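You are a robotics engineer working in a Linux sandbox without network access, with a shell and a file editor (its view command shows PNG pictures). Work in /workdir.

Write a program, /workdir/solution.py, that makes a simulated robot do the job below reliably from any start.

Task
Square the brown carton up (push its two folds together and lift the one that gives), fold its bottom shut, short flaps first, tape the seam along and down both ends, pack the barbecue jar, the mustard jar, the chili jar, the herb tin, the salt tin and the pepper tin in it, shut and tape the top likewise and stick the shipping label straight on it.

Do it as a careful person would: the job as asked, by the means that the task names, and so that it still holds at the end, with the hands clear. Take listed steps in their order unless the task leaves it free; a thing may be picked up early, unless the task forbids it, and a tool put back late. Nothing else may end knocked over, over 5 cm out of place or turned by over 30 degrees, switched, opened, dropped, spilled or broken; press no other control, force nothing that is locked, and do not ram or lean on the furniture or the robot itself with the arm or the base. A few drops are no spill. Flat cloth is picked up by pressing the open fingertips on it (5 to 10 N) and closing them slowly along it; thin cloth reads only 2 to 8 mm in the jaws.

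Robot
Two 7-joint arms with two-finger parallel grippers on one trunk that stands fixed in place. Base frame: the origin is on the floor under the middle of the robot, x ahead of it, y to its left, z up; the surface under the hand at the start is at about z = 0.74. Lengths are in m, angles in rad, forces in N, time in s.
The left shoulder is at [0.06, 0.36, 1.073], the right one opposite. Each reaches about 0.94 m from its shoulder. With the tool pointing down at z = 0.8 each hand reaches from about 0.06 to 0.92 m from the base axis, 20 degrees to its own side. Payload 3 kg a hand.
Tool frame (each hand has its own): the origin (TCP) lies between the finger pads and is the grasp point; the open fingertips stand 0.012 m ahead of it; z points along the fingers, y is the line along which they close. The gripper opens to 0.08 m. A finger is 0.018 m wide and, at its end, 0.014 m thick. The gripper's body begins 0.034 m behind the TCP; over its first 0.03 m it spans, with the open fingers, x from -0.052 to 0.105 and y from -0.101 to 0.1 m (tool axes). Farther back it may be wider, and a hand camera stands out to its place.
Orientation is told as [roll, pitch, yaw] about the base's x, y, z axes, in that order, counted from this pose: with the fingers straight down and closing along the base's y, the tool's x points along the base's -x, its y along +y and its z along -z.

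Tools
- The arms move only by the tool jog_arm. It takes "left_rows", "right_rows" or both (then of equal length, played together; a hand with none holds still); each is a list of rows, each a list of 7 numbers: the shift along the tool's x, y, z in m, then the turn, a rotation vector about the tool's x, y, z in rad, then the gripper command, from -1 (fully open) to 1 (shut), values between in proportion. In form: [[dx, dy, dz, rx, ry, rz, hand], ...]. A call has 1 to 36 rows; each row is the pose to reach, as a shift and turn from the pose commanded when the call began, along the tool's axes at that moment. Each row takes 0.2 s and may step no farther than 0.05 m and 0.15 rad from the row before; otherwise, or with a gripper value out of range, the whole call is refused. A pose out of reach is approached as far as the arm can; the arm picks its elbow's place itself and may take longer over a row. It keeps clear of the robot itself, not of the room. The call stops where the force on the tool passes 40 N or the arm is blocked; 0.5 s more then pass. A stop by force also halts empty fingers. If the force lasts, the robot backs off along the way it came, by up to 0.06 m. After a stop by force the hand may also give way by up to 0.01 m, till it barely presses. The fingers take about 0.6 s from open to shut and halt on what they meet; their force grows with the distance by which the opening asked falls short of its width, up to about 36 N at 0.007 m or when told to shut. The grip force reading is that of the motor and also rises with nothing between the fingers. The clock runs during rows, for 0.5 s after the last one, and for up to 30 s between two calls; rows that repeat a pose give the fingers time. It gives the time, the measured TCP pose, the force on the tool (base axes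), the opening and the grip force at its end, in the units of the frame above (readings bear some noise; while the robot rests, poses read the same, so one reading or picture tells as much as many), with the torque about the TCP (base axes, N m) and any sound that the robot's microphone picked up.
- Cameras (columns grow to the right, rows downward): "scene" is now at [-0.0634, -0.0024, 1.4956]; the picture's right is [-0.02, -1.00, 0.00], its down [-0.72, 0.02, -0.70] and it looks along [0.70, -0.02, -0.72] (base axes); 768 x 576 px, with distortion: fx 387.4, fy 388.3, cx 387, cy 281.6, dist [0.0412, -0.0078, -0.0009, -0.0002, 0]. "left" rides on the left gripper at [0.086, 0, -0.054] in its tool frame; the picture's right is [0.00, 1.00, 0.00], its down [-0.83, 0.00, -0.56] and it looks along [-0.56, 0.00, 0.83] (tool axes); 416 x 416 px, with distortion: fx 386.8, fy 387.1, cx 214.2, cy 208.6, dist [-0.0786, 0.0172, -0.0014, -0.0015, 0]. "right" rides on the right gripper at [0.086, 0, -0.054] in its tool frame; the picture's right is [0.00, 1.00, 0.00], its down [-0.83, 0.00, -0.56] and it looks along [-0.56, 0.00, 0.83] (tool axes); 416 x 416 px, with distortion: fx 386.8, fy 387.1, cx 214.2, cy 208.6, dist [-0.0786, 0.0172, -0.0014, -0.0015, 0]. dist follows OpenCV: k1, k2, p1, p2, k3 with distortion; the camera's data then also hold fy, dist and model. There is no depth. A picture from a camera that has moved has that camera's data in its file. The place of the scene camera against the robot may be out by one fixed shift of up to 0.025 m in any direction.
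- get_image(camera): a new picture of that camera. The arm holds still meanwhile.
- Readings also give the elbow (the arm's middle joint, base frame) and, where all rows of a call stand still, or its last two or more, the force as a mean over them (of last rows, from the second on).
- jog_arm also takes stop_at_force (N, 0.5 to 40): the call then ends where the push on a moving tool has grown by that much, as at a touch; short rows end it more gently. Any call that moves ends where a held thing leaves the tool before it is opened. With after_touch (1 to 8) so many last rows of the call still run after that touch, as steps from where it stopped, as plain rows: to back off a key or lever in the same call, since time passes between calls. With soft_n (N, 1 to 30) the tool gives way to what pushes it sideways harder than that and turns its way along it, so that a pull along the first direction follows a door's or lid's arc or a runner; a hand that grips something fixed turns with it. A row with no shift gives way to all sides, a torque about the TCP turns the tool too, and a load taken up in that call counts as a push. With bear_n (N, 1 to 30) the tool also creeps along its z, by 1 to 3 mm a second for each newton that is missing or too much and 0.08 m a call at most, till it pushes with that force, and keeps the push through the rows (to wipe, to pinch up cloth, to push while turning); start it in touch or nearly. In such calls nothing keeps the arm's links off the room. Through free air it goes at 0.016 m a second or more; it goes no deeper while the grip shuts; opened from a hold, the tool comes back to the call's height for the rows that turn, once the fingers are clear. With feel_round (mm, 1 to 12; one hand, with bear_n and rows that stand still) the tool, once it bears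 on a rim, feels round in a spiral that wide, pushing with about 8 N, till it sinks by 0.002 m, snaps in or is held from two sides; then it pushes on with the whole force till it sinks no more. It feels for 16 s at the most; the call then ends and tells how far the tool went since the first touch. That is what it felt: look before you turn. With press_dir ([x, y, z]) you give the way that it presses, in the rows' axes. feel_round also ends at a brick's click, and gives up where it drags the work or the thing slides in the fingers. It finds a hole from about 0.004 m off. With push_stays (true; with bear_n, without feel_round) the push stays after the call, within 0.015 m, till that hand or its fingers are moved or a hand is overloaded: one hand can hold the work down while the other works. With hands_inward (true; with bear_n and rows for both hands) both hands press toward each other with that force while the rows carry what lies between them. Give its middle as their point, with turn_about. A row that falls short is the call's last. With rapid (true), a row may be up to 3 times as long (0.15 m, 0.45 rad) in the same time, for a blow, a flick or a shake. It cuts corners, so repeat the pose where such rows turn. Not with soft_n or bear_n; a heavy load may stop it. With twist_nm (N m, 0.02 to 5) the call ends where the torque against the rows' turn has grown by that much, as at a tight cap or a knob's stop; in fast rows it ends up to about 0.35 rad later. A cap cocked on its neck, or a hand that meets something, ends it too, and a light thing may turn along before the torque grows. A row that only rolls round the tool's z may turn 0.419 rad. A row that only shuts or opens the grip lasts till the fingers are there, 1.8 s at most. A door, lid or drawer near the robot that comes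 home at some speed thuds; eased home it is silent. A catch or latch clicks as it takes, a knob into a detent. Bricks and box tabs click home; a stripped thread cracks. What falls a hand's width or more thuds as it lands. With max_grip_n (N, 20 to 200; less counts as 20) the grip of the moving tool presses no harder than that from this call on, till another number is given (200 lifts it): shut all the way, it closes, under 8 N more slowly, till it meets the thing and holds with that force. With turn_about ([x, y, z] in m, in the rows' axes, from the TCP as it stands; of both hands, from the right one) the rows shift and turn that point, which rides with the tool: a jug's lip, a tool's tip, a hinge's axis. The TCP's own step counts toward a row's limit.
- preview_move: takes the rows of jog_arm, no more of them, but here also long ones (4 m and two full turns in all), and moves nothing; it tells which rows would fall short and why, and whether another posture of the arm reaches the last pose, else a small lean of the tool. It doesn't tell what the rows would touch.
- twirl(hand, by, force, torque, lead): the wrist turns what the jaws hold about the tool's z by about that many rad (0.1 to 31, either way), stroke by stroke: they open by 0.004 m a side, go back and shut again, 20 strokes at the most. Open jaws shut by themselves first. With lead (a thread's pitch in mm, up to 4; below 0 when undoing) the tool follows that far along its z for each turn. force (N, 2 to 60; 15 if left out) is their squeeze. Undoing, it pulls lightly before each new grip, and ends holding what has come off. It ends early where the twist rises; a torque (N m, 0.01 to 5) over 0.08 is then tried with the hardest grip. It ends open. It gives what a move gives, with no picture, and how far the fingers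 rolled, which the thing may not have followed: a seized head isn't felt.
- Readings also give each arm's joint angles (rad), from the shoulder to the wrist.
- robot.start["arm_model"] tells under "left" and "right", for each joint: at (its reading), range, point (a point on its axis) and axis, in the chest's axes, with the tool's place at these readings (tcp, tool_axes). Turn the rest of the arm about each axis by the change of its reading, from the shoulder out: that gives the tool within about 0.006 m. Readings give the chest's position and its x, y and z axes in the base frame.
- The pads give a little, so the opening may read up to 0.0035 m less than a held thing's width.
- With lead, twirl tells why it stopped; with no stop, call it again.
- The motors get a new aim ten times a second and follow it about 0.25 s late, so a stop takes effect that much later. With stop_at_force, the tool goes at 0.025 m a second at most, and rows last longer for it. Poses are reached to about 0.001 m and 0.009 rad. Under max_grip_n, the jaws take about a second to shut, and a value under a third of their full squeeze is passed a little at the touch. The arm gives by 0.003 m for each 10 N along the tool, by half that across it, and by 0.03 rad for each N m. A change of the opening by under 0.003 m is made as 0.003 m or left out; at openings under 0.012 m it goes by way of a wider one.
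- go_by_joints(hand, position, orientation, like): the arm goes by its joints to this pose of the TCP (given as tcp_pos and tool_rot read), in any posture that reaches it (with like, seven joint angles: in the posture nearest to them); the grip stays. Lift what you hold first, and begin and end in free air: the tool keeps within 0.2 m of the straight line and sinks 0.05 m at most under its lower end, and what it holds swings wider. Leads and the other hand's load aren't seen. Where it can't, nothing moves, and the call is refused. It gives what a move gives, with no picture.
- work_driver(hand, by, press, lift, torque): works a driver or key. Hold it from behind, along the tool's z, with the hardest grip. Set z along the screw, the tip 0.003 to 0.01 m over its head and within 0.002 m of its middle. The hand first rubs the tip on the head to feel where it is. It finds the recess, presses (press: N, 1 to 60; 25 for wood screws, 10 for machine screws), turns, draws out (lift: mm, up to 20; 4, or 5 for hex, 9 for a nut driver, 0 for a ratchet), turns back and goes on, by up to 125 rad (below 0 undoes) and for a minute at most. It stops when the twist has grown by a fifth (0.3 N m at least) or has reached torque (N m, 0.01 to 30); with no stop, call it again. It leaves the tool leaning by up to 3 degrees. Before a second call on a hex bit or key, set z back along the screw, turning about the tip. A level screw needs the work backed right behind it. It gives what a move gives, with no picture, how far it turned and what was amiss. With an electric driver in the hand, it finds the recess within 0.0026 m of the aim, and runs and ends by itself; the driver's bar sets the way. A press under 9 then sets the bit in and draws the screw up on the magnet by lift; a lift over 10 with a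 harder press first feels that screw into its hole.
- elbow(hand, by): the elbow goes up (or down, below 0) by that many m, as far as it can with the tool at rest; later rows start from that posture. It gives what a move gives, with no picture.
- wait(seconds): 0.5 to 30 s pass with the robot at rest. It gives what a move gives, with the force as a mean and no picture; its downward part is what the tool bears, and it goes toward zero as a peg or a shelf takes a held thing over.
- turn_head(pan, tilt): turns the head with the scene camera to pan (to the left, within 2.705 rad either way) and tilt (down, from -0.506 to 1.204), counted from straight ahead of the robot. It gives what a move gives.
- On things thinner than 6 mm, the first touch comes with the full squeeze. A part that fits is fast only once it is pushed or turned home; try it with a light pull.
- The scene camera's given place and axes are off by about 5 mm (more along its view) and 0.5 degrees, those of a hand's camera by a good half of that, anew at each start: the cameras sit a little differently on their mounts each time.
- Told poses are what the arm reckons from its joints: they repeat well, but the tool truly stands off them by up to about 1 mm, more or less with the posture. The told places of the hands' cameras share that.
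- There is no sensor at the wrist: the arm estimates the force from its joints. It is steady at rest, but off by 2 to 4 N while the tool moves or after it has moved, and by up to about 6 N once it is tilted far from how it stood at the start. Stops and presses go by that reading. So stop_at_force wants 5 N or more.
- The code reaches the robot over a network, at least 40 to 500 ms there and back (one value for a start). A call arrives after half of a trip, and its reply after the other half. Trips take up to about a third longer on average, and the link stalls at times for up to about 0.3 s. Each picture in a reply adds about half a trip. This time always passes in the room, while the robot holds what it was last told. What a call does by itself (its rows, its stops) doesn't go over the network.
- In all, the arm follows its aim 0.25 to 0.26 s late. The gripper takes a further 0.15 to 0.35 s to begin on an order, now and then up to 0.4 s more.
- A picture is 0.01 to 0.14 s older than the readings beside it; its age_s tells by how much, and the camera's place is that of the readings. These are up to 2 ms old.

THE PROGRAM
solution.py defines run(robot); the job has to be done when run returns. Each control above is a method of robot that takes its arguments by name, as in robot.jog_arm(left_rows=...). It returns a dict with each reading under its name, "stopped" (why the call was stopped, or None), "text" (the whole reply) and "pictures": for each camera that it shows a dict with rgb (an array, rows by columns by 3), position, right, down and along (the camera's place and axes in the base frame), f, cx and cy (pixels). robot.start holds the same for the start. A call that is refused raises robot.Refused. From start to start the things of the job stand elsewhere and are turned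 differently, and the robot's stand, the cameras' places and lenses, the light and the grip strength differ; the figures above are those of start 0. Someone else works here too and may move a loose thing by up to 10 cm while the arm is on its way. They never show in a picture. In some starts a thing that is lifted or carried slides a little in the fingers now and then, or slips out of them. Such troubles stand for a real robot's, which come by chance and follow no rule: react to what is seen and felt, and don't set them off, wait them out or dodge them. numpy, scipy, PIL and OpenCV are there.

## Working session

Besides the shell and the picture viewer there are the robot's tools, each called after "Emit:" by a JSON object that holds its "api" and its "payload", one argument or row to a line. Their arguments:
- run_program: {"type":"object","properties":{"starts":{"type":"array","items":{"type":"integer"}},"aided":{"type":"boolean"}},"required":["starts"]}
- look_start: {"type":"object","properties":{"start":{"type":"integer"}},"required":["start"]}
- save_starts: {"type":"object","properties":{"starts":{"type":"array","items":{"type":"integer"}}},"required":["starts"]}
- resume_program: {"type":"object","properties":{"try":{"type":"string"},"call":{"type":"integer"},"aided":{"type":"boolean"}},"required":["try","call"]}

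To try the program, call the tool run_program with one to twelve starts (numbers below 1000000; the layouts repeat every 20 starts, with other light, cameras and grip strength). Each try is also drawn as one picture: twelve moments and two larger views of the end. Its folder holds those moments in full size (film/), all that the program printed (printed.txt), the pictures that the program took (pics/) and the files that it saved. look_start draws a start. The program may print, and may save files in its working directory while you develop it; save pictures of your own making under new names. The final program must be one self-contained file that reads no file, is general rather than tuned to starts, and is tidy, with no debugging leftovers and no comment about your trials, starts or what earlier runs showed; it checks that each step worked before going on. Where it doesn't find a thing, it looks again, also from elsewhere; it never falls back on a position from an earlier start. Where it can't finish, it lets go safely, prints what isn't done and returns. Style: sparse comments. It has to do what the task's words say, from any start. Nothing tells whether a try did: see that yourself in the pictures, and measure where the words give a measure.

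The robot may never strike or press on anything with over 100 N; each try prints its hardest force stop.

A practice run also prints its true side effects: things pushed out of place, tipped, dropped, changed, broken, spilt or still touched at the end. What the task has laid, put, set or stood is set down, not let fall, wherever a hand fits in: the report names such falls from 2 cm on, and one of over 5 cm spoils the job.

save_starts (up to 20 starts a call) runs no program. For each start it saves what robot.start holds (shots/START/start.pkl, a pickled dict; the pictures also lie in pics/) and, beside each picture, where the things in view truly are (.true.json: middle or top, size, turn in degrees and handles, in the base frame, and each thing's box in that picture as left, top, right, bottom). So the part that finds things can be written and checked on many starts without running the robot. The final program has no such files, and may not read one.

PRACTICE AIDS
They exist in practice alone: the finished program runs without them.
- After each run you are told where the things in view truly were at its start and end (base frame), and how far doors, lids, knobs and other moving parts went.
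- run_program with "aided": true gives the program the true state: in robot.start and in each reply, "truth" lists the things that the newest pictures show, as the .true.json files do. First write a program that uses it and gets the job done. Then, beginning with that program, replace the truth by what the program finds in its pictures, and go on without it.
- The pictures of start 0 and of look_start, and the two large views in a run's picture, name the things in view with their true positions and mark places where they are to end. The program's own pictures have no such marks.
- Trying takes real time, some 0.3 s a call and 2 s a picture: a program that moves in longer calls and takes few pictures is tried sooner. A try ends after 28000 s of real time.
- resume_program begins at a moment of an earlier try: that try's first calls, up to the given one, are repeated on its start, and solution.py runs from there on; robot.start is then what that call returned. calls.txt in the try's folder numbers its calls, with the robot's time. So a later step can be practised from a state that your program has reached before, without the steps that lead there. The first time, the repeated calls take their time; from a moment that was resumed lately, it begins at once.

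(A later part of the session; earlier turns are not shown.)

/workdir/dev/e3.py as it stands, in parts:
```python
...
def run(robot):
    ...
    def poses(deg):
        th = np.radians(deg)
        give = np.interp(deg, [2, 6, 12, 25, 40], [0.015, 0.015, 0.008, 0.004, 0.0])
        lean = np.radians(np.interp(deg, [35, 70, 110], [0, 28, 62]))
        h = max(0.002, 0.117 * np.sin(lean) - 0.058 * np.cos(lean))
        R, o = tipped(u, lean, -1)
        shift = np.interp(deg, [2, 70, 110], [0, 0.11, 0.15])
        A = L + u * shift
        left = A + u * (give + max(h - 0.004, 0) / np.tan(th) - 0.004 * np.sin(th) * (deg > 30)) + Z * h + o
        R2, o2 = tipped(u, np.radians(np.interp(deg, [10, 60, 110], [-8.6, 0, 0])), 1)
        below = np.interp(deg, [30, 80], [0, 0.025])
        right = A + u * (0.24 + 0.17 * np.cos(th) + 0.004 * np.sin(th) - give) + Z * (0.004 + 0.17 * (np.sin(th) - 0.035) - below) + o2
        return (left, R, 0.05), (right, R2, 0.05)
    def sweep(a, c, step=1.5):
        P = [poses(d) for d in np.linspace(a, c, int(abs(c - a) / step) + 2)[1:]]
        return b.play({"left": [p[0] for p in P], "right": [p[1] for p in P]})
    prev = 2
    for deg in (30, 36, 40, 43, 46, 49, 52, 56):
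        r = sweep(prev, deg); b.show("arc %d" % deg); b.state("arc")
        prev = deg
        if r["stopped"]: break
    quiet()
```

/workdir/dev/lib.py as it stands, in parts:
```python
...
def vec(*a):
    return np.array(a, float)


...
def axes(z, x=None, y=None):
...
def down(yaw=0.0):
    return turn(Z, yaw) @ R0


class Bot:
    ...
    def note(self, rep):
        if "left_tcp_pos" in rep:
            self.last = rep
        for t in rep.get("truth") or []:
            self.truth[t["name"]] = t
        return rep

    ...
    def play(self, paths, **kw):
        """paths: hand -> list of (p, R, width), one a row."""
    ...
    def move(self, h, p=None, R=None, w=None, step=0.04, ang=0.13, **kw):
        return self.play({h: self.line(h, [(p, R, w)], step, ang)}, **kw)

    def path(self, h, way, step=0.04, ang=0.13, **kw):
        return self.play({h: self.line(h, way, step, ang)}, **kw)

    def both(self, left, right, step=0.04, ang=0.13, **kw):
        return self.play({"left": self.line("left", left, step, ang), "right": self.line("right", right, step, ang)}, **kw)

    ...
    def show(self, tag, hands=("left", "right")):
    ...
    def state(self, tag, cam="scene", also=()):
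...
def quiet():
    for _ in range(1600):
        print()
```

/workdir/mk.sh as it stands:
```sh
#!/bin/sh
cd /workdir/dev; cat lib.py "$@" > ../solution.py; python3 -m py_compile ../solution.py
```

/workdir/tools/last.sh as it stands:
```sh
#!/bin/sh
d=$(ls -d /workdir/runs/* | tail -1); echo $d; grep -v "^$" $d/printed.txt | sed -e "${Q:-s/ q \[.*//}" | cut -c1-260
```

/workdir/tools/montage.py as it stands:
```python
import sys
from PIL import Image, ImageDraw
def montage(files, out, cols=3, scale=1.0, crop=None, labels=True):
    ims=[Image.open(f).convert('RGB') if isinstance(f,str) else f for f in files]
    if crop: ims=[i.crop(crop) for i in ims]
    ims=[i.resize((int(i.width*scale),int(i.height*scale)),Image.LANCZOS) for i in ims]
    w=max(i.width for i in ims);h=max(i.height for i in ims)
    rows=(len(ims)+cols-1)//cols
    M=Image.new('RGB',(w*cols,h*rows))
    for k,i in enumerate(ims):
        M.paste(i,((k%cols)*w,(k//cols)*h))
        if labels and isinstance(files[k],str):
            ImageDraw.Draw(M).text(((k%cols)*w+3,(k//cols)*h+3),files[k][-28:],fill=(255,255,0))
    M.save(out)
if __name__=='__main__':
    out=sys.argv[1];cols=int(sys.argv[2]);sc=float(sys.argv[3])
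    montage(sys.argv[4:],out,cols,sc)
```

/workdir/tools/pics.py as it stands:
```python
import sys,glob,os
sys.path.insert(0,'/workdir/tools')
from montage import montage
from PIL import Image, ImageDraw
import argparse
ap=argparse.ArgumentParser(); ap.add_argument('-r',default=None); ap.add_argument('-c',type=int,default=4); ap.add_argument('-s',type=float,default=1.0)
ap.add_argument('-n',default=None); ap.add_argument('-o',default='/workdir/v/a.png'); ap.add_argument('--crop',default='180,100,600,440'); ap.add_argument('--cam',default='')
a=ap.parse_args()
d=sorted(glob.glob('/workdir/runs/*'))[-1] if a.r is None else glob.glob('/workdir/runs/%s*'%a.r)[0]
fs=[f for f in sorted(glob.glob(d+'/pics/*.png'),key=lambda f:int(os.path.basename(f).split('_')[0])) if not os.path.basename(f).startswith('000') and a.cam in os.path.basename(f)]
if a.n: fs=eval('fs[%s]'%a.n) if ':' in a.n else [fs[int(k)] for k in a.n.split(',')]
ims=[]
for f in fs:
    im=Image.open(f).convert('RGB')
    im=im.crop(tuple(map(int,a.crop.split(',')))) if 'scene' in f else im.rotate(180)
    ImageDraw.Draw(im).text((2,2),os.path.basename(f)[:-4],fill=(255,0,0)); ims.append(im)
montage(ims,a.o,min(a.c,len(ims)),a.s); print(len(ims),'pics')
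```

```bash
cd /workdir; tools/last.sh | cut -c1-150
```

```text
/workdir/runs/008_start4
== squeeze t=7.0 stopped: None
   l [0.586 0.164 0.753] e [ 0 15  0] r0.02 F [-1.7 32.6  6.6] T [0.09, 0.11, -0.48] w 0.0501 gf 0.3
   r [ 0.585 -0.262  0.756] e [  0 -14   0] r0.01 F [ -1.2 -32.3   4.7] T [-0.32, -0.07, 0.35] w 0.0501 gf 0.1
== arc 30 t=11.4 stopped: None
   l [0.585 0.119 0.753] e [0 3 0] r0.00 F [0.  6.7 0.5] T [-0.01, 0.35, 0.04] w 0.0501 gf 0.1
   r [ 0.586 -0.286  0.835] e [ 1 -2  0] r0.01 F [-0.7 -4.   0.1] T [-0.46, -0.07, -0.03] w 0.0501 gf 0.0
## arc n=6 t=11.4 backW=150; brown carton [0.585, -0.011, 0.742] y-90.0 t0; btf=0; inside [0.541, -0.011, 0.828] y-90.0 tNone; lbf=0; leftW=30; ltf=0;
== arc 36 t=13.2 stopped: None
   l [0.585 0.113 0.753] e [0 2 0] r0.00 F [ 0.1  4.4 -0.2] T [-0.22, 0.27, 0.0] w 0.0501 gf 0.0
   r [ 0.585 -0.288  0.846] e [ 0 -1  0] r0.00 F [-1.4 -2.4  0.1] T [-0.59, -0.09, -0.19] w 0.0501 gf 0.0
## arc n=8 t=13.2 backW=146.5; brown carton [0.585, -0.018, 0.743] y-90.0 t0; btf=0; inside [0.54, -0.017, 0.829] y-90.0 tNone; lbf=0; leftW=33.5; ltf
== arc 40 t=14.5 stopped: None
   l [0.585 0.108 0.753] e [0 2 0] r0.00 F [ 0.1  5.3 -0.6] T [-0.23, 0.32, -0.06] w 0.0501 gf 0.3
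   r [ 0.585 -0.289  0.853] e [ 0 -1 -1] r0.01 F [-1.  -3.9  0.1] T [-0.25, -0.06, -0.15] w 0.0501 gf 0.0
## arc n=10 t=14.5 backW=143.8; brown carton [0.585, -0.023, 0.743] y-90.0 t0; btf=0; inside [0.541, -0.022, 0.83] y-90.0 tNone; lbf=0; leftW=36.2; lt
== arc 43 t=15.9 stopped: None
   l [0.585 0.104 0.753] e [0 2 1] r0.01 F [0.5 5.5 2.4] T [-0.23, 0.1, 0.09] w 0.0498 gf 0.0
   r [ 0.586 -0.288  0.859] e [ 1 -1  0] r0.00 F [-2.5 -4.   1.1] T [-0.36, -0.27, 0.14] w 0.0501 gf 0.1
## arc n=12 t=15.9 backW=140; brown carton [0.585, -0.027, 0.742] y-90.0 t0; btf=0; inside [0.541, -0.027, 0.829] y-90.0 tNone; lbf=0; leftW=40; ltf=0
== arc 46 t=17.2 stopped: None
   l [0.586 0.1   0.753] e [1 3 2] r0.00 F [-2.   8.1  4.2] T [-0.14, -0.19, 0.08] w 0.0501 gf 0.3
   r [ 0.585 -0.287  0.864] e [ 0 -2  0] r0.01 F [-1.2 -5.8  1.6] T [-0.19, -0.08, 0.03] w 0.0501 gf 0.1
## arc n=14 t=17.2 backW=137.6; brown carton [0.585, -0.031, 0.742] y-90.0 t0; btf=0; inside [0.541, -0.031, 0.829] y-90.0 tNone; lbf=0; leftW=42.4; l
== arc 49 t=18.6 stopped: None
   l [0.586 0.097 0.753] e [1 4 2] r0.01 F [-1.5  8.9  1. ] T [-0.2, 0.01, -0.26] w 0.0498 gf 0.0
   r [ 0.586 -0.286  0.869] e [ 1 -2  0] r0.01 F [-0.2 -6.   2.2] T [-0.21, -0.08, 0.0] w 0.0501 gf 0.1
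## arc n=16 t=18.6 backW=135.2; brown carton [0.586, -0.035, 0.743] y-90.0 t0; btf=0; inside [0.541, -0.035, 0.829] y-90.0 tNone; lbf=0; leftW=44.8; l
== arc 52 t=19.9 stopped: stopped in row 3 (left hand): the force on the tool passed its limit at 40 N (the readings are from after the stop); the com
   l [0.586 0.096 0.754] e [0 0 0] r0.00 F [-0.6  1.7  1.1] T [0.04, -0.16, -0.11] w 0.0501 gf 0.0
   r [ 0.586 -0.286  0.871] e [0 0 0] r0.00 F [-0.5 -3.9  1.5] T [-0.07, -0.14, 0.03] w 0.0501 gf 0.2
   > stops so far: 1, the hardest at 40 N
   > stopped in row 3 (left hand): the force on the tool passed its limit at 40 N (the readings are from after the stop); the commanded pose is now th
## arc n=18 t=19.9 backW=134.3; brown carton [0.586, -0.036, 0.743] y-90.0 t0; btf=0; inside [0.541, -0.036, 0.83] y-90.0 tNone; lbf=0; leftW=45.7; lt
```

```bash
cd /workdir; python3 - <<'E'
s=open('dev/e3.py').read()
s=s.replace("h = max(0.002, 0.117 * np.sin(lean) - 0.058 * np.cos(lean))","h = max(0.002 + 0.02 * np.sin(lean), 0.117 * np.sin(lean) - 0.058 * np.cos(lean))")
s=s.replace("below = np.interp(deg, [30, 80], [0, 0.025])","below = np.interp(deg, [65, 90], [0, 0.008])")
s=s.replace("[2, 6, 12, 25, 40], [0.015, 0.015, 0.008, 0.004, 0.0]","[2, 6, 12, 25, 40], [0.015, 0.015, 0.008, 0.004, 0.002]")
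s=s.replace("- 0.004 * np.sin(th) * (deg > 30))","- 0.004 * np.sin(th))")
s=s.replace("[35, 70, 110], [0, 28, 62]","[45, 70, 110], [0, 24, 62]")
a=s.index("    prev = 2\n")
s=s[:a]+'''    prev = 2
    for deg in (50, 70, 90, 105):
        r = sweep(prev, deg); b.show("arc %d" % deg); b.state("arc")
        if r["stopped"]: break
        prev = deg
        if deg >= 70:
            keep = b.p["right"]
            b.path("right", [(poses(d)[1][0] + u * (poses(deg)[0][0] - poses(d)[0][0]) @ u * u * 0 + u * 0.0,) for d in (deg,)] + [(keep + u * 0.09 - Z * 0.02,)], step=0.01); b.state("back")
            b.note(robot.wait(seconds=4)); b.state("waited")
            if deg < 100: b.move("right", keep, step=0.005)
    quiet()
'''
s=s.replace("[(poses(d)[1][0] + u * (poses(deg)[0][0] - poses(d)[0][0]) @ u * u * 0 + u * 0.0,) for d in (deg,)] + ","")
open('dev/e3.py','w').write(s)
E
./mk.sh e3.py
```

```text
(no output)
```

Emit:
{"api": "run_program", "payload": {
  "starts": [4],
  "aided": true
}}

```text
start 4: the program ran to its end; ended at 56 s after 25 calls; force stops 0; side effects: none; picture: runs/009_start4/film.png
truly, at the start (base frame, m): brown carton middle [0.585, 0.035, 0.742], turned -90.0 degrees; barbecue jar middle [0.671, 0.405, 0.777], turned -100.0 degrees; brown carton inside top [0.54, 0.035, 0.828], turned -90.0 degrees; mustard jar middle [0.768, 0.135, 0.777], turned 111.0 degrees; chili jar middle [0.772, -0.035, 0.777], turned 102.0 degrees; herb tin middle [0.582, 0.281, 0.769], turned 166.0 degrees; salt tin middle [0.483, 0.392, 0.769], turned 5.0 degrees; pepper tin middle [0.716, 0.299, 0.769], turned 125.0 degrees; shipping label middle [0.66, -0.51, 0.815], turned -90.0 degrees; brown carton back wall middle [0.585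, -0.135, 0.752], turned to 178.0 degrees (shut 90.0, open 0.0); brown carton back bottom flap middle [0.491, -0.135, 0.752], turned to 0.0 degrees (shut 90.0, open 0.0); brown carton back top flap middle [0.679, -0.135, 0.752], turned to 0.0 degrees (shut 90.0, open 0.0); brown carton right bottom flap middle [0.495, -0.17, 0.745], turned to -0.0 degrees (shut 90.0, open 0.0); red tape gun middle [0.584, -0.361, 0.769], turned 10.0 degrees; brown carton left wall middle [0.585, 0.07, 0.749], turned to 2.0 degrees (shut 90.0, open 0.0); brown carton front bottom flap middle [0.491, 0.035, 0.742], turned to 0.0 degrees (shut 90.0, open 0.0)
truly, at the end (base frame, m): brown carton middle [0.585, -0.076, 0.744], turned -90.0 degrees; barbecue jar middle [0.671, 0.405, 0.777], turned -100.0 degrees; brown carton inside top [0.54, -0.075, 0.83], turned -90.0 degrees; mustard jar middle [0.768, 0.135, 0.777], turned 111.0 degrees; chili jar middle [0.772, -0.035, 0.777], turned 102.0 degrees; herb tin middle [0.582, 0.281, 0.769], turned 166.0 degrees; salt tin middle [0.483, 0.392, 0.769], turned 5.0 degrees; pepper tin middle [0.716, 0.299, 0.769], turned 125.0 degrees; shipping label middle [0.66, -0.51, 0.815], turned -90.0 degrees; brown carton left wall middle [0.585, -0.03, 0.785], turned to 27.1 degrees (shut 90.0, open 0.0); brown carton back wall middle [0.585, -0.226, 0.827], turned to 152.9 degrees (shut 90.0, open 0.0); brown carton right wall middle [0.585, -0.272, 0.785], turned to 27.1 degrees (shut 90.0, open 0.0); brown carton left top flap middle [0.675, -0.03, 0.785], turned to 0.0 degrees (shut 90.0, open 0.0); brown carton left bottom flap middle [0.495, -0.03, 0.785], turned to 0.0 degrees (shut 90.0, open 0.0); brown carton back bottom flap middle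 [0.491, -0.226, 0.827], turned to 0.0 degrees (shut 90.0, open 0.0); brown carton back top flap middle [0.679, -0.226, 0.827], turned to 0.0 degrees (shut 90.0, open 0.0)
truly, parts that move: brown carton back wall turns from 90 (shut) to 0 (open) degrees: 178 at the start, 107.4 to 178 on the way, 152.9 at the end; brown carton back bottom flap turns from 90 (shut) to 0 (open) degrees: 0 at the start, 0 to 0 on the way, 0 at the end; brown carton back top flap turns from 90 (shut) to 0 (open) degrees: 0 at the start, 0 to 0 on the way, 0 at the end; brown carton right bottom flap turns from 90 (shut) to 0 (open) degrees: -0 at the start, -0.1 to -0 on the way, -0.1 at the end; brown carton left wall turns from 90 (shut) to 0 (open) degrees: 2 at the start, 2 to 72.6 on the way, 27.1 at the end; brown carton front bottom flap turns from 90 (shut) to 0 (open) degrees: 0 at the start, 0 to 0 on the way, 0 at the end; brown carton left bottom flap turns from 90 (shut) to 0 (open) degrees: 0 at the start, 0 to 0 on the way, 0 at the end; brown carton left top flap turns from 90 (shut) to 0 (open) degrees: 0 at the start, 0 to 0 on the way, 0 at the end
side [0.54, -0.075, 0.83] y-90.0 tNone; lbf=0; leftW=27.1; ltf=0; rbf=-0.1
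== arc 105 t=48.0 stopped: None
   l [0.584 0.043 0.805] e [-1  0  0] r0.00 F [-2.6  0.2  0. ] T [-0.22, -0.22, 0.25] w 0.0501 gf 0.0 q [-0.7  1.2  1.1  2.1  0.1  0.2 -1.7]
   r [ 0.585 -0.197  0.905] e [0 0 0] r0.00 F [-1.8 -0.9  0.8] T [-0.03, -0.22, -0.2] w 0.0501 gf 0.1 q [ 0.1  0.3  0.2  2.2 -0.1  0.7 -1.2]
## arc n=22 t=48.0 backW=152.9; bbf=0; brown carton [0.585, -0.076, 0.744] y-90.0 t1; btf=0; ftf=0; inside [0.54, -0.075, 0.83] y-90.0 tNone; lbf=0; leftW=27.1; ltf=0
## back n=24 t=50.8 backW=152.9; bbf=0; brown carton [0.585, -0.076, 0.744] y-90.0 t1; btf=0; inside [0.54, -0.075, 0.83] y-90.0 tNone; lbf=0; leftW=27.1; ltf=0; rbf=-0.1
## waited n=26 t=55.5 backW=152.9; bbf=0; brown carton [0.585, -0.076, 0.744] y-90.0 t1; btf=0; inside [0.54, -0.075, 0.83] y-90.0 tNone; lbf=0; leftW=27.1; ltf=0; rbf=-0.1
```

```bash
cd /workdir; tools/last.sh | cut -c1-170; python3 tools/pics.py -c 5 -s 0.9
```

```text
/workdir/runs/009_start4
== squeeze t=7.0 stopped: None
   l [0.585 0.164 0.753] e [ 0 15  0] r0.01 F [-1.7 30.3  6.2] T [0.11, 0.1, -0.38] w 0.0501 gf 0.5
   r [ 0.586 -0.262  0.756] e [  1 -14   0] r0.01 F [ -1.2 -32.4   5. ] T [-0.26, -0.12, 0.41] w 0.0501 gf 0.1
== arc 50 t=14.2 stopped: None
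   l [0.585 0.09  0.754] e [0 1 0] r0.00 F [-0.8  3.7 -1.7] T [-0.05, 0.11, -0.13] w 0.0501 gf 0.2
   r [ 0.585 -0.283  0.88 ] e [ 0 -1  0] r0.01 F [-0.7 -2.8  0.8] T [-0.31, 0.0, -0.09] w 0.0501 gf 0.1
## arc n=6 t=14.2 backW=130; brown carton [0.585, -0.042, 0.743] y-90.0 t0; inside [0.541, -0.042, 0.829] y-90.0 tNone; lbf=0; leftW=50; ltf=0; rbf=-0; rightW=50
== arc 70 t=17.8 stopped: None
   l [0.585 0.057 0.756] e [0 0 0] r0.00 F [-0.2  3.5  0.3] T [-0.27, 0.15, -0.03] w 0.0501 gf 0.2
   r [ 0.585 -0.264  0.907] e [0 0 0] r0.00 F [ 0.  -3.4  1.7] T [-0.22, 0.08, -0.04] w 0.0501 gf 0.2
## arc n=8 t=17.8 backW=107.4; brown carton [0.585, -0.076, 0.746] y-90.0 t2; btf=0; inside [0.54, -0.079, 0.833] y-90.0 tNone; lbf=0; leftW=72.6; ltf=0; rbf=-0; rightW=7
## back n=10 t=20.5 backW=153; brown carton [0.585, -0.072, 0.743] y-90.0 t1; ftf=0; inside [0.541, -0.071, 0.83] y-90.0 tNone; lbf=0; leftW=27; ltf=0; rbf=-0
## waited n=12 t=25.2 backW=153; brown carton [0.585, -0.072, 0.743] y-90.0 t1; ftf=0; inside [0.541, -0.071, 0.83] y-90.0 tNone; lbf=0; leftW=27; ltf=0; rbf=-0
== arc 90 t=33.2 stopped: None
   l [0.585 0.041 0.78 ] e [0 0 1] r0.00 F [-0.5 -0.5 -0.2] T [-0.04, -0.19, 0.09] w 0.0501 gf 0.0
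   r [ 0.585 -0.226  0.911] e [0 0 0] r0.00 F [-1.5 -0.2  0.1] T [-0.26, -0.21, -0.02] w 0.0501 gf 0.1
## arc n=15 t=33.2 backW=152.9; bbf=0; brown carton [0.585, -0.076, 0.744] y-90.0 t1; btf=0; ftf=0; inside [0.54, -0.075, 0.83] y-90.0 tNone; lbf=0; leftW=27.1; ltf=0
## back n=17 t=35.9 backW=152.9; bbf=0; brown carton [0.585, -0.076, 0.744] y-90.0 t1; inside [0.54, -0.075, 0.83] y-90.0 tNone; lbf=0; leftW=27.1; ltf=0; rbf=-0.1
## waited n=19 t=40.7 backW=152.9; bbf=0; brown carton [0.585, -0.076, 0.744] y-90.0 t1; inside [0.54, -0.075, 0.83] y-90.0 tNone; lbf=0; leftW=27.1; ltf=0; rbf=-0.1
== arc 105 t=48.0 stopped: None
   l [0.584 0.043 0.805] e [-1  0  0] r0.00 F [-2.6  0.2  0. ] T [-0.22, -0.22, 0.25] w 0.0501 gf 0.0
   r [ 0.585 -0.197  0.905] e [0 0 0] r0.00 F [-1.8 -0.9  0.8] T [-0.03, -0.22, -0.2] w 0.0501 gf 0.1
## arc n=22 t=48.0 backW=152.9; bbf=0; brown carton [0.585, -0.076, 0.744] y-90.0 t1; btf=0; ftf=0; inside [0.54, -0.075, 0.83] y-90.0 tNone; lbf=0; leftW=27.1; ltf=0
## back n=24 t=50.8 backW=152.9; bbf=0; brown carton [0.585, -0.076, 0.744] y-90.0 t1; btf=0; inside [0.54, -0.075, 0.83] y-90.0 tNone; lbf=0; leftW=27.1; ltf=0; rbf=-0.1
## waited n=26 t=55.5 backW=152.9; bbf=0; brown carton [0.585, -0.076, 0.744] y-90.0 t1; btf=0; inside [0.54, -0.075, 0.83] y-90.0 tNone; lbf=0; leftW=27.1; ltf=0; rbf=-0
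10 pics
```

View /workdir/v/a.png

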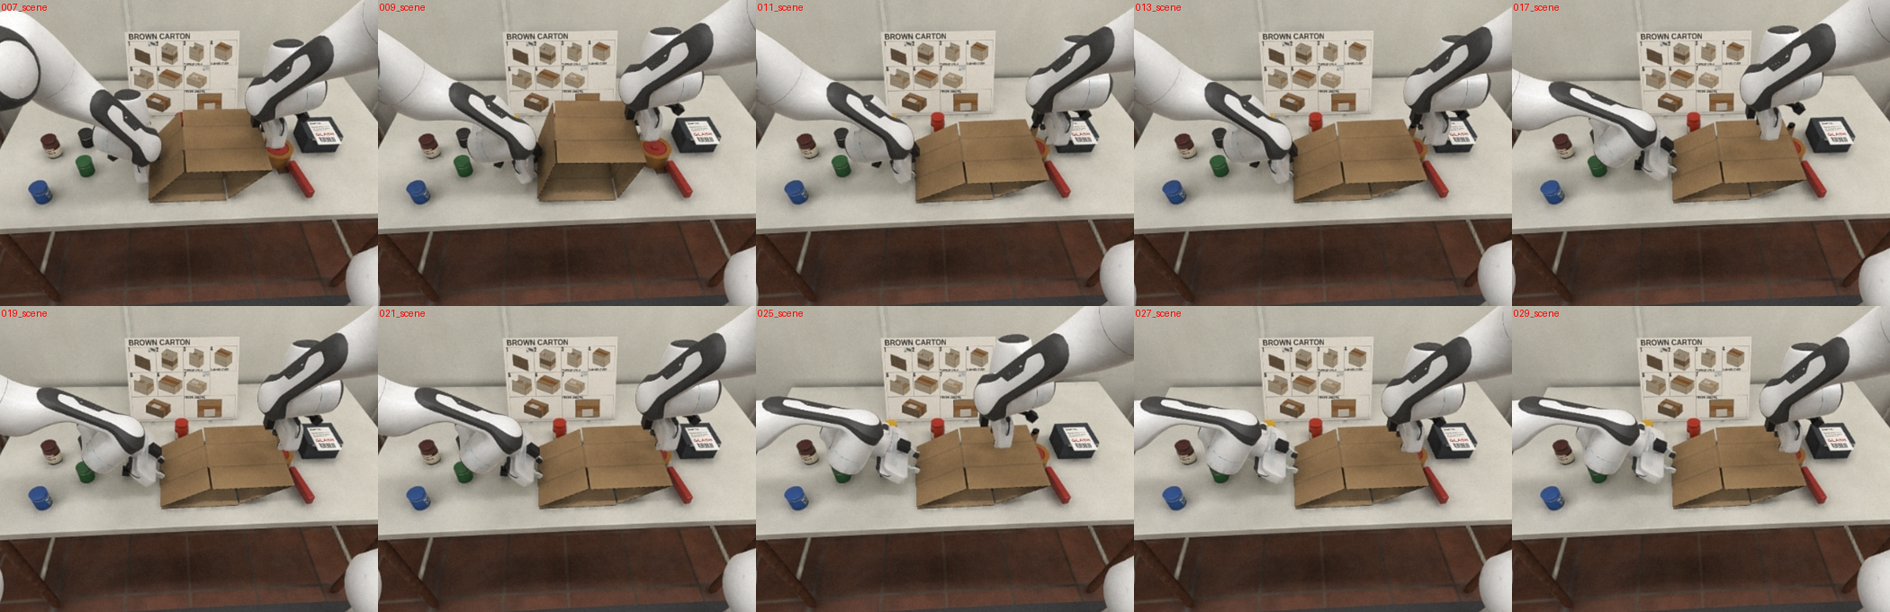

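```bash
cd /workdir; cat > dev/sq.py <<'E'
TABLE = 0.74
def tipped(u, lean, side):
    """side -1: left fold. lean > 0: hand leans outward. Returns R and the TCP's offset from the inner tip edge."""
    z = -Z * np.cos(lean) - side * u * np.sin(lean)
    R = axes(z, x=side * u)
    return R, -R[:, 2] * 0.011 + R[:, 0] * 0.009


def square_poses(L, u, deg, press=0.0):
    th = np.radians(deg)
    give = np.interp(deg, [2, 6, 12, 25, 40], [0.015, 0.015, 0.008, 0.004, 0.002])
    lean = np.radians(np.interp(deg, [42, 70, 88], [0, 26, 42]))
    h = max(0.002 + 0.02 * np.sin(lean), 0.117 * np.sin(lean) - 0.058 * np.cos(lean))
    R, o = tipped(u, lean, -1)
    A = L + u * np.interp(deg, [2, 70, 88], [0, 0.11, 0.13])
    left = A + u * (give + max(h - 0.004, 0) / np.tan(th) - 0.004 * np.sin(th)) + Z * h + o
    lam = np.radians(np.interp(deg, [20, 85], [8.6, 35]))
    R2, o2 = tipped(u, -lam, 1)
    n, up = u * np.cos(lam) + Z * np.sin(lam), -u * np.sin(lam) + Z * np.cos(lam)
    wall = u * np.cos(th) + Z * np.sin(th)
    off = 0.0037 * max(np.sin(lam), np.sin(th - lam)) + 0.007 * max(0, np.sin(th - lam - np.pi / 2))
    right = A + u * (0.24 - give) + Z * 0.0037 + wall * (0.17 - press) + n * off - up * 0.006 + o2
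    return (left, R, 0.05), (right, R2, 0.05)


def open_up(b, L, u):
    l, r = square_poses(L, u, 2)
    pl, pr = l[0] - u * 0.023, r[0] + u * 0.023
    b.both([(pl + Z * 0.1, l[1], 0.05), (pl + Z * 0.02,)], [(pr + Z * 0.1, r[1], 0.05), (pr + Z * 0.02,)])
    b.both([(pl,)], [(pr,)], step=0.01)
    b.both([l], [r], step=0.003); b.show("squeeze")
    P = [square_poses(L, u, d) for d in list(np.arange(3.5, 14, 1.5)) + list(np.arange(16, 88.1, 3))]
    b.play({"left": [p[0] for p in P], "right": [p[1] for p in P]}); b.show("88"); b.state("88")
    b.path("right", [square_poses(L, u, 90, 0.005)[1]], step=0.002); b.show("press")
    b.path("left", [(b.p["left"] - u * 0.04 + Z * 0.04,), (b.p["left"] - u * 0.2 + Z * 0.22, down(-0.8))]); b.show("left off"); b.state("left off")

E
cat > dev/e4.py <<'E'
def run(robot):
    b = Bot(robot)
    ins = b.truth["brown carton inside"]; a = np.radians(ins["yaw"])
    u = vec(np.cos(a), np.sin(a), 0); v = np.cross(Z, u)
    L = vec(*ins["top"][:2], 0.74) + 0.045 * v - 0.12 * u
    open_up(b, L, u)
    b.play({"right": [square_poses(L, u, d, 0.005)[1] for d in np.arange(93, 135.1, 3)]}); b.show("135"); b.state("135")
    b.play({"right": [square_poses(L, u, d, np.interp(d, [90, 135], [0.0, 0.003]))[1] for d in np.arange(132, 80, -3)]}); b.show("back"); b.state("back")
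    b.move("right", b.p["right"] + u * 0.03 + Z * 0.03, step=0.01); b.state("free")
    b.note(robot.wait(seconds=20)); b.state("waited")
    quiet()
E
./mk.sh sq.py e4.py
```

```text
(no output)
```

Emit:
{"api": "run_program", "payload": {
  "starts": [4],
  "aided": true
}}

```text
start 4: the program ran to its end; ended at 49 s after 16 calls; force stops 0; side effects: none; picture: runs/010_start4/film.png
truly, at the start (base frame, m): brown carton middle [0.585, 0.035, 0.742], turned -90.0 degrees; barbecue jar middle [0.671, 0.405, 0.777], turned -100.0 degrees; brown carton inside top [0.54, 0.035, 0.828], turned -90.0 degrees; mustard jar middle [0.768, 0.135, 0.777], turned 111.0 degrees; chili jar middle [0.772, -0.035, 0.777], turned 102.0 degrees; herb tin middle [0.582, 0.281, 0.769], turned 166.0 degrees; salt tin middle [0.483, 0.392, 0.769], turned 5.0 degrees; pepper tin middle [0.716, 0.299, 0.769], turned 125.0 degrees; shipping label middle [0.66, -0.51, 0.815], turned -90.0 degrees; brown carton back wall middle [0.585, -0.135, 0.752], turned to 178.0 degrees (shut 90.0, open 0.0); brown carton back bottom flap middle [0.491, -0.135, 0.752], turned to 0.0 degrees (shut 90.0, open 0.0); brown carton back top flap middle [0.679, -0.135, 0.752], turned to 0.0 degrees (shut 90.0, open 0.0); brown carton right bottom flap middle [0.495, -0.17, 0.745], turned to -0.0 degrees (shut 90.0, open 0.0); red tape gun middle [0.584, -0.361, 0.769], turned 10.0 degrees; brown carton left wall middle [0.585, 0.07, 0.749], turned to 2.0 degrees (shut 90.0, open 0.0); brown carton front bottom flap middle [0.491, 0.035, 0.742], turned to 0.0 degrees (shut 90.0, open 0.0)
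truly, at the end (base frame, m): brown carton middle [0.585, -0.028, 0.742], turned -90.0 degrees; barbecue jar middle [0.671, 0.405, 0.777], turned -100.0 degrees; brown carton inside top [0.54, -0.028, 0.828], turned -90.0 degrees; mustard jar middle [0.768, 0.135, 0.777], turned 111.0 degrees; chili jar middle [0.772, -0.035, 0.777], turned 102.0 degrees; herb tin middle [0.582, 0.281, 0.769], turned 166.0 degrees; salt tin middle [0.483, 0.392, 0.769], turned 5.0 degrees; pepper tin middle [0.716, 0.299, 0.769], turned 125.0 degrees; shipping label middle [0.66, -0.51, 0.815], turned -90.0 degrees; brown carton back wall middle [0.584, -0.173, 0.835], turned to 148.4 degrees (shut 90.0, open 0.0); brown carton right wall middle [0.584, -0.222, 0.787], turned to 31.6 degrees (shut 90.0, open 0.0); brown carton back top flap middle [0.678, -0.174, 0.835], turned to 0.2 degrees (shut 90.0, open 0.0); brown carton back bottom flap middle [0.49, -0.173, 0.835], turned to 0.1 degrees (shut 90.0, open 0.0); brown carton right top flap middle [0.674, -0.222, 0.787], turned to -0.0 degrees (shut 90.0, open 0.0); brown carton right bottom flap middle [0.494, -0.221, 0.787], turned to -0.0 degrees (shut 90.0, open 0.0); red tape gun middle [0.584, -0.361, 0.769], turned 10.0 degrees
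truly, parts that move: brown carton back wall turns from 90 (shut) to 0 (open) degrees: 178 at the start, 81.7 to 178 on the way, 148.4 at the end; brown carton back bottom flap turns from 90 (shut) to 0 (open) degrees: 0 at the start, 0 to 0.1 on the way, 0.1 at the end; brown carton back top flap turns from 90 (shut) to 0 (open) degrees: 0 at the start, 0 to 0.2 on the way, 0.2 at the end; brown carton right bottom flap turns from 90 (shut) to 0 (open) degrees: -0 at the start, -0 to -0 on the way, -0 at the end; brown carton left wall turns from 90 (shut) to 0 (open) degrees: 2 at the start, 2 to 98.3 on the way, 31.6 at the end; brown carton front bottom flap turns from 90 (shut) to 0 (open) degrees: 0 at the start, 0 to 0 on the way, 0 at the end; brown carton left top flap turns from 90 (shut) to 0 (open) degrees: 0 at the start, 0 to 0 on the way, 0 at the end; brown carton left bottom flap turns from 90 (shut) to 0 (open) degrees: 0 at the start, 0 to 0 on the way, 0 at the end
 0.742] y-90.0 t0; btf=0.2; inside [0.54, -0.028, 0.828] y-90.0 tNone; lbf=0; leftW=31.6; ltf=0; rbf=-0
== back t=26.5 stopped: None
   l [0.585 0.24  0.998] e [0 0 0] r0.00 F [-0.8  0.2 -1.1] T [-0.01, -0.12, -0.19] w 0.0501 gf 0.0 q [-0.4  0.1  0.7  2.2 -0.1  0.9 -0.5]
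   r [ 0.585 -0.239  0.922] e [0 0 0] r0.00 F [-1.7 -1.3 -0.6] T [-0.18, 0.01, 0.2] w 0.0501 gf 0.0 q [ 0.4  0.3  0.   2.1 -0.6  1.1 -0.8]
## back n=13 t=26.5 backW=148.4; bbf=0.1; brown carton [0.585, -0.028, 0.742] y-90.0 t0; btf=0.2; ftf=0; inside [0.54, -0.028, 0.828] y-90.0 tNone; leftW=31.6; rbf=-0
## free n=15 t=28.2 backW=148.4; bbf=0.1; brown carton [0.585, -0.028, 0.742] y-90.0 t0; btf=0.2; inside [0.54, -0.028, 0.828] y-90.0 tNone; leftW=31.6; rbf=-0
## waited n=17 t=49.0 backW=148.4; bbf=0.1; brown carton [0.585, -0.028, 0.742] y-90.0 t0; btf=0.2; inside [0.54, -0.028, 0.828] y-90.0 tNone; leftW=31.6; rbf=-0
```

```bash
cd /workdir; tools/last.sh | cut -c1-170; python3 tools/pics.py -c 6 -s 0.75
```

```text
/workdir/runs/010_start4
== squeeze t=7.0 stopped: None
   l [0.586 0.164 0.752] e [ 1 14 -1] r0.01 F [ 0.  29.3  4.7] T [0.12, 0.08, -0.34] w 0.0501 gf 0.1
   r [ 0.586 -0.262  0.756] e [  1 -14   0] r0.01 F [ -1.2 -30.6   4.6] T [-0.32, -0.08, 0.31] w 0.0498 gf 0.1
== 88 t=14.0 stopped: None
   l [0.584 0.04  0.777] e [-1  0  0] r0.00 F [-1.2  1.2 -1.3] T [-0.12, 0.11, -0.01] w 0.0501 gf 0.0
   r [ 0.586 -0.226  0.925] e [0 0 0] r0.00 F [-1.7 -1.7  2.2] T [-0.11, -0.07, 0.02] w 0.0501 gf 0.3
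## 88 n=6 t=14.0 backW=84.6; brown carton [0.584, -0.094, 0.758] y-90.0 t8; btf=0; inside [0.54, -0.106, 0.844] y-90.0 tNone; lbf=0; leftW=95.4; ltf=0; rbf=-0; rightW=95.
== press t=15.6 stopped: None
   l [0.585 0.04  0.777] e [0 0 0] r0.00 F [-1.4  1.8 -1.1] T [-0.12, 0.08, -0.02] w 0.0501 gf 0.0
   r [ 0.586 -0.22   0.921] e [1 0 1] r0.00 F [-2.5 -1.9  3.3] T [-0.18, -0.4, 0.22] w 0.0501 gf 0.0
== left off t=18.4 stopped: None
   l [0.584 0.241 0.997] e [-1  1 -1] r0.00 F [-0.7 -0.1 -1.4] T [0.02, -0.12, -0.21] w 0.0501 gf 0.0
   r [ 0.586 -0.22   0.92 ] e [1 0 0] r0.00 F [-1.1 -0.7  0.2] T [-0.16, -0.12, 0.16] w 0.0501 gf 0.1
## left off n=9 t=18.4 backW=148.4; bbf=0.1; brown carton [0.585, -0.028, 0.742] y-90.0 t0; btf=0.2; ftf=0; inside [0.54, -0.028, 0.828] y-90.0 tNone; leftW=31.6; rbf=-0
== 135 t=22.1 stopped: None
   l [0.585 0.24  0.997] e [0 0 0] r0.00 F [-1.1 -0.4 -1.5] T [0.04, -0.17, -0.22] w 0.0501 gf 0.0
   r [ 0.585 -0.104  0.872] e [0 0 0] r0.00 F [ 0.7 -1.9  4.3] T [0.13, 0.08, -0.07] w 0.0501 gf 0.1
## 135 n=11 t=22.1 backW=148.4; bbf=0.1; brown carton [0.585, -0.028, 0.742] y-90.0 t0; btf=0.2; inside [0.54, -0.028, 0.828] y-90.0 tNone; lbf=0; leftW=31.6; ltf=0; rbf=
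== back t=26.5 stopped: None
   l [0.585 0.24  0.998] e [0 0 0] r0.00 F [-0.8  0.2 -1.1] T [-0.01, -0.12, -0.19] w 0.0501 gf 0.0
   r [ 0.585 -0.239  0.922] e [0 0 0] r0.00 F [-1.7 -1.3 -0.6] T [-0.18, 0.01, 0.2] w 0.0501 gf 0.0
## back n=13 t=26.5 backW=148.4; bbf=0.1; brown carton [0.585, -0.028, 0.742] y-90.0 t0; btf=0.2; ftf=0; inside [0.54, -0.028, 0.828] y-90.0 tNone; leftW=31.6; rbf=-0
## free n=15 t=28.2 backW=148.4; bbf=0.1; brown carton [0.585, -0.028, 0.742] y-90.0 t0; btf=0.2; inside [0.54, -0.028, 0.828] y-90.0 tNone; leftW=31.6; rbf=-0
## waited n=17 t=49.0 backW=148.4; bbf=0.1; brown carton [0.585, -0.028, 0.742] y-90.0 t0; btf=0.2; inside [0.54, -0.028, 0.828] y-90.0 tNone; leftW=31.6; rbf=-0
6 pics
```

View /workdir/v/a.png

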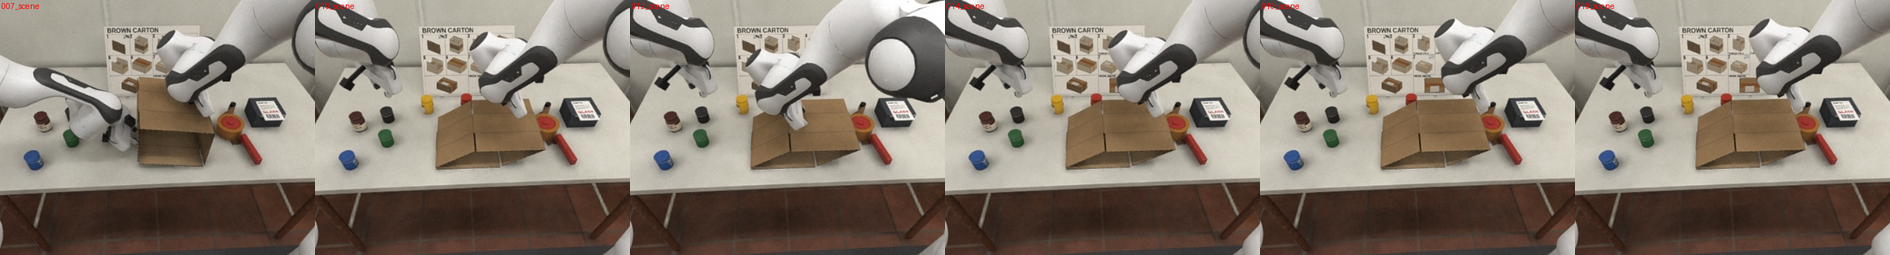

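```bash
cd /workdir; python3 - <<'E'
s=open('dev/sq.py').read()
s=s.replace("[42, 70, 88], [0, 26, 42]","[42, 72], [0, 27]")
s=s.replace("np.interp(deg, [2, 70, 88], [0, 0.11, 0.13])","np.interp(deg, [2, 70], [0, 0.11])")
s=s.replace("[20, 85], [8.6, 35]","[20, 78], [8.6, 44]")
s=s.replace("np.arange(16, 88.1, 3)","np.arange(16, 79.1, 3)")
s=s.replace("square_poses(L, u, 90, 0.005)","square_poses(L, u, 81, 0.006)")
s=s.replace('''b.show("press")''','''b.show("press"); b.state("press")''')
open('dev/sq.py','w').write(s)
s=open('dev/e4.py').read()
s=s.replace("square_poses(L, u, d, 0.005)[1] for d in np.arange(93, 135.1, 3)","square_poses(L, u, d, 0.006)[1] for d in np.arange(84, 150.1, 3)").replace("np.arange(132, 80, -3)","np.arange(147, 70, -3)").replace("[90, 135], [0.0, 0.003]","[80, 135], [0.003, 0.004]")
open('dev/e4.py','w').write(s)
E
./mk.sh sq.py e4.py
```

```text
(no output)
```

Emit:
{"api": "run_program", "payload": {
  "starts": [4],
  "aided": true
}}

```text
start 4: the program ran to its end; ended at 52 s after 17 calls; force stops 0; side effects: none; picture: runs/011_start4/film.png
truly, at the start (base frame, m): brown carton middle [0.585, 0.035, 0.742], turned -90.0 degrees; barbecue jar middle [0.671, 0.405, 0.777], turned -100.0 degrees; brown carton inside top [0.54, 0.035, 0.828], turned -90.0 degrees; mustard jar middle [0.768, 0.135, 0.777], turned 111.0 degrees; chili jar middle [0.772, -0.035, 0.777], turned 102.0 degrees; herb tin middle [0.582, 0.281, 0.769], turned 166.0 degrees; salt tin middle [0.483, 0.392, 0.769], turned 5.0 degrees; pepper tin middle [0.716, 0.299, 0.769], turned 125.0 degrees; shipping label middle [0.66, -0.51, 0.815], turned -90.0 degrees; brown carton back wall middle [0.585, -0.135, 0.752], turned to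 178.0 degrees (shut 90.0, open 0.0); brown carton back bottom flap middle [0.491, -0.135, 0.752], turned to 0.0 degrees (shut 90.0, open 0.0); brown carton back top flap middle [0.679, -0.135, 0.752], turned to 0.0 degrees (shut 90.0, open 0.0); brown carton right bottom flap middle [0.495, -0.17, 0.745], turned to -0.0 degrees (shut 90.0, open 0.0); red tape gun middle [0.584, -0.361, 0.769], turned 10.0 degrees; brown carton left wall middle [0.585, 0.07, 0.749], turned to 2.0 degrees (shut 90.0, open 0.0); brown carton front bottom flap middle [0.491, 0.035, 0.742], turned to 0.0 degrees (shut 90.0, open 0.0)
truly, at the end (base frame, m): brown carton middle [0.583, -0.009, 0.742], turned -89.0 degrees; barbecue jar middle [0.671, 0.405, 0.777], turned -100.0 degrees; brown carton inside top [0.539, -0.009, 0.828], turned -89.0 degrees; mustard jar middle [0.768, 0.135, 0.777], turned 111.0 degrees; chili jar middle [0.772, -0.035, 0.777], turned 102.0 degrees; herb tin middle [0.582, 0.281, 0.769], turned 166.0 degrees; salt tin middle [0.483, 0.392, 0.769], turned 5.0 degrees; pepper tin middle [0.716, 0.299, 0.769], turned 125.0 degrees; shipping label middle [0.66, -0.51, 0.815], turned -90.0 degrees; brown carton back wall middle [0.585, -0.165, 0.812], turned to 157.2 degrees (shut 90.0, open 0.0); brown carton right wall middle [0.585, -0.208, 0.775], turned to 22.8 degrees (shut 90.0, open 0.0); red tape gun middle [0.584, -0.361, 0.769], turned 10.0 degrees; brown carton back bottom flap middle [0.491, -0.166, 0.812], turned to 0.0 degrees (shut 90.0, open 0.0); brown carton back top flap middle [0.679, -0.164, 0.812], turned to 0.0 degrees (shut 90.0, open 0.0); brown carton right bottom flap middle [0.495, -0.209, 0.775], turned to -0.0 degrees (shut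 90.0, open 0.0); brown carton right top flap middle [0.675, -0.207, 0.775], turned to -0.0 degrees (shut 90.0, open 0.0)
truly, parts that move: brown carton back wall turns from 90 (shut) to 0 (open) degrees: 178 at the start, 98.7 to 178 on the way, 157.2 at the end; brown carton back bottom flap turns from 90 (shut) to 0 (open) degrees: 0 at the start, 0 to 0 on the way, 0 at the end; brown carton back top flap turns from 90 (shut) to 0 (open) degrees: 0 at the start, 0 to 0 on the way, 0 at the end; brown carton right bottom flap turns from 90 (shut) to 0 (open) degrees: -0 at the start, -0 to -0 on the way, -0 at the end; brown carton left wall turns from 90 (shut) to 0 (open) degrees: 2 at the start, 2 to 81.3 on the way, 22.8 at the end; brown carton front bottom flap turns from 90 (shut) to 0 (open) degrees: 0 at the start, 0 to 0 on the way, 0 at the end; brown carton left top flap turns from 90 (shut) to 0 (open) degrees: 0 at the start, 0 to 0 on the way, 0 at the end; brown carton left bottom flap turns from 90 (shut) to 0 (open) degrees: 0 at the start, 0 to 0 on the way, 0 at the end
.742] y-89.0 t0; btf=0; fbf=0; ftf=0.3; inside [0.539, -0.009, 0.828] y-89.0 tNone; lbf=0; leftW=22.8; ltf=0
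== back t=29.2 stopped: None
   l [0.585 0.259 0.977] e [0 1 0] r0.00 F [-0.2  0.5  0.4] T [-0.26, -0.02, -0.23] w 0.0501 gf 0.0 q [-0.2  0.1  0.4  2.2 -0.   0.8 -0.6]
   r [ 0.586 -0.25   0.913] e [ 1  1 -1] r0.00 F [-1.5 -0.2  4.2] T [0.09, -0.12, 0.15] w 0.0501 gf 0.0 q [ 0.4  0.4 -0.   2.1 -0.7  1.2 -0.7]
## back n=14 t=29.2 backW=157.2; bbf=0; brown carton [0.583, -0.009, 0.742] y-89.0 t0; btf=0; fbf=0; inside [0.539, -0.009, 0.828] y-89.0 tNone; leftW=22.8; rbf=-0
## free n=16 t=30.9 backW=157.2; bbf=0; brown carton [0.583, -0.009, 0.742] y-89.0 t0; btf=0; inside [0.539, -0.009, 0.828] y-89.0 tNone; leftW=22.8; rbf=-0
## waited n=18 t=51.7 backW=157.2; bbf=0; brown carton [0.583, -0.009, 0.742] y-89.0 t0; btf=0; inside [0.539, -0.009, 0.828] y-89.0 tNone; leftW=22.8; rbf=-0
```

```bash
cd /workdir; tools/last.sh | cut -c1-170; python3 tools/pics.py -c 4 -s 1
```

```text
/workdir/runs/011_start4
== squeeze t=7.1 stopped: None
   l [0.585 0.163 0.753] e [ 0 14  0] r0.02 F [-2.6 29.9  7. ] T [0.02, 0.02, -0.46] w 0.0501 gf 0.4
   r [ 0.586 -0.262  0.756] e [  1 -14   0] r0.01 F [ -1.5 -30.2   5. ] T [-0.27, -0.16, 0.26] w 0.0501 gf 0.1
== 88 t=13.5 stopped: None
   l [0.586 0.06  0.757] e [1 1 1] r0.00 F [-0.8  2.1  0.9] T [-0.22, -0.01, -0.02] w 0.0501 gf 0.0
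   r [ 0.585 -0.231  0.923] e [ 0 -1  1] r0.01 F [-1.1 -1.3  2.4] T [-0.13, -0.04, 0.05] w 0.0501 gf 0.0
## 88 n=6 t=13.5 backW=100.8; brown carton [0.585, -0.076, 0.742] y-90.0 t0; btf=0; inside [0.54, -0.076, 0.828] y-90.0 tNone; lbf=0; leftW=79.2; ltf=0; rbf=-0; rightW=79
== press t=15.3 stopped: None
   l [0.585 0.06  0.758] e [0 2 1] r0.01 F [-0.9  3.5  0.8] T [-0.47, 0.01, -0.08] w 0.0501 gf 0.1
   r [ 0.585 -0.225  0.924] e [ 0 -1  6] r0.01 F [-6.4 -6.2 17.1] T [-0.12, -0.09, 0.17] w 0.0501 gf 0.1
## press n=8 t=15.3 backW=98.7; brown carton [0.585, -0.076, 0.742] y-90.0 t0; btf=0; inside [0.54, -0.076, 0.829] y-90.0 tNone; lbf=0; leftW=81.3; ltf=0; rbf=-0; rightW=
== left off t=17.8 stopped: None
   l [0.584 0.259 0.977] e [-1  1  0] r0.00 F [-0.6  0.6 -0.3] T [-0.31, -0.09, -0.3] w 0.0501 gf 0.0
   r [ 0.586 -0.224  0.919] e [1 0 2] r0.00 F [-2.7 -2.2  6.7] T [-0.14, -0.12, 0.26] w 0.0501 gf 0.1
## left off n=10 t=17.8 backW=101.4; bbf=0; brown carton [0.584, -0.064, 0.742] y-90.0 t0; btf=0; ftf=0.2; inside [0.539, -0.064, 0.828] y-90.0 tNone; rbf=-0; rightW=78.6
== 135 t=23.2 stopped: None
   l [0.585 0.259 0.977] e [0 1 0] r0.00 F [-0.4  0.4  0.2] T [-0.25, -0.03, -0.27] w 0.0501 gf 0.1
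   r [ 0.585 -0.058  0.839] e [0 0 0] r0.00 F [-1.3 -0.9  1.8] T [0.14, -0.01, 0.1] w 0.0501 gf 0.0
## 135 n=12 t=23.2 backW=157.2; brown carton [0.583, -0.009, 0.742] y-89.0 t0; btf=0; fbf=0; ftf=0.3; inside [0.539, -0.009, 0.828] y-89.0 tNone; lbf=0; leftW=22.8; ltf=0
== back t=29.2 stopped: None
   l [0.585 0.259 0.977] e [0 1 0] r0.00 F [-0.2  0.5  0.4] T [-0.26, -0.02, -0.23] w 0.0501 gf 0.0
   r [ 0.586 -0.25   0.913] e [ 1  1 -1] r0.00 F [-1.5 -0.2  4.2] T [0.09, -0.12, 0.15] w 0.0501 gf 0.0
## back n=14 t=29.2 backW=157.2; bbf=0; brown carton [0.583, -0.009, 0.742] y-89.0 t0; btf=0; fbf=0; inside [0.539, -0.009, 0.828] y-89.0 tNone; leftW=22.8; rbf=-0
## free n=16 t=30.9 backW=157.2; bbf=0; brown carton [0.583, -0.009, 0.742] y-89.0 t0; btf=0; inside [0.539, -0.009, 0.828] y-89.0 tNone; leftW=22.8; rbf=-0
## waited n=18 t=51.7 backW=157.2; bbf=0; brown carton [0.583, -0.009, 0.742] y-89.0 t0; btf=0; inside [0.539, -0.009, 0.828] y-89.0 tNone; leftW=22.8; rbf=-0
7 pics
```

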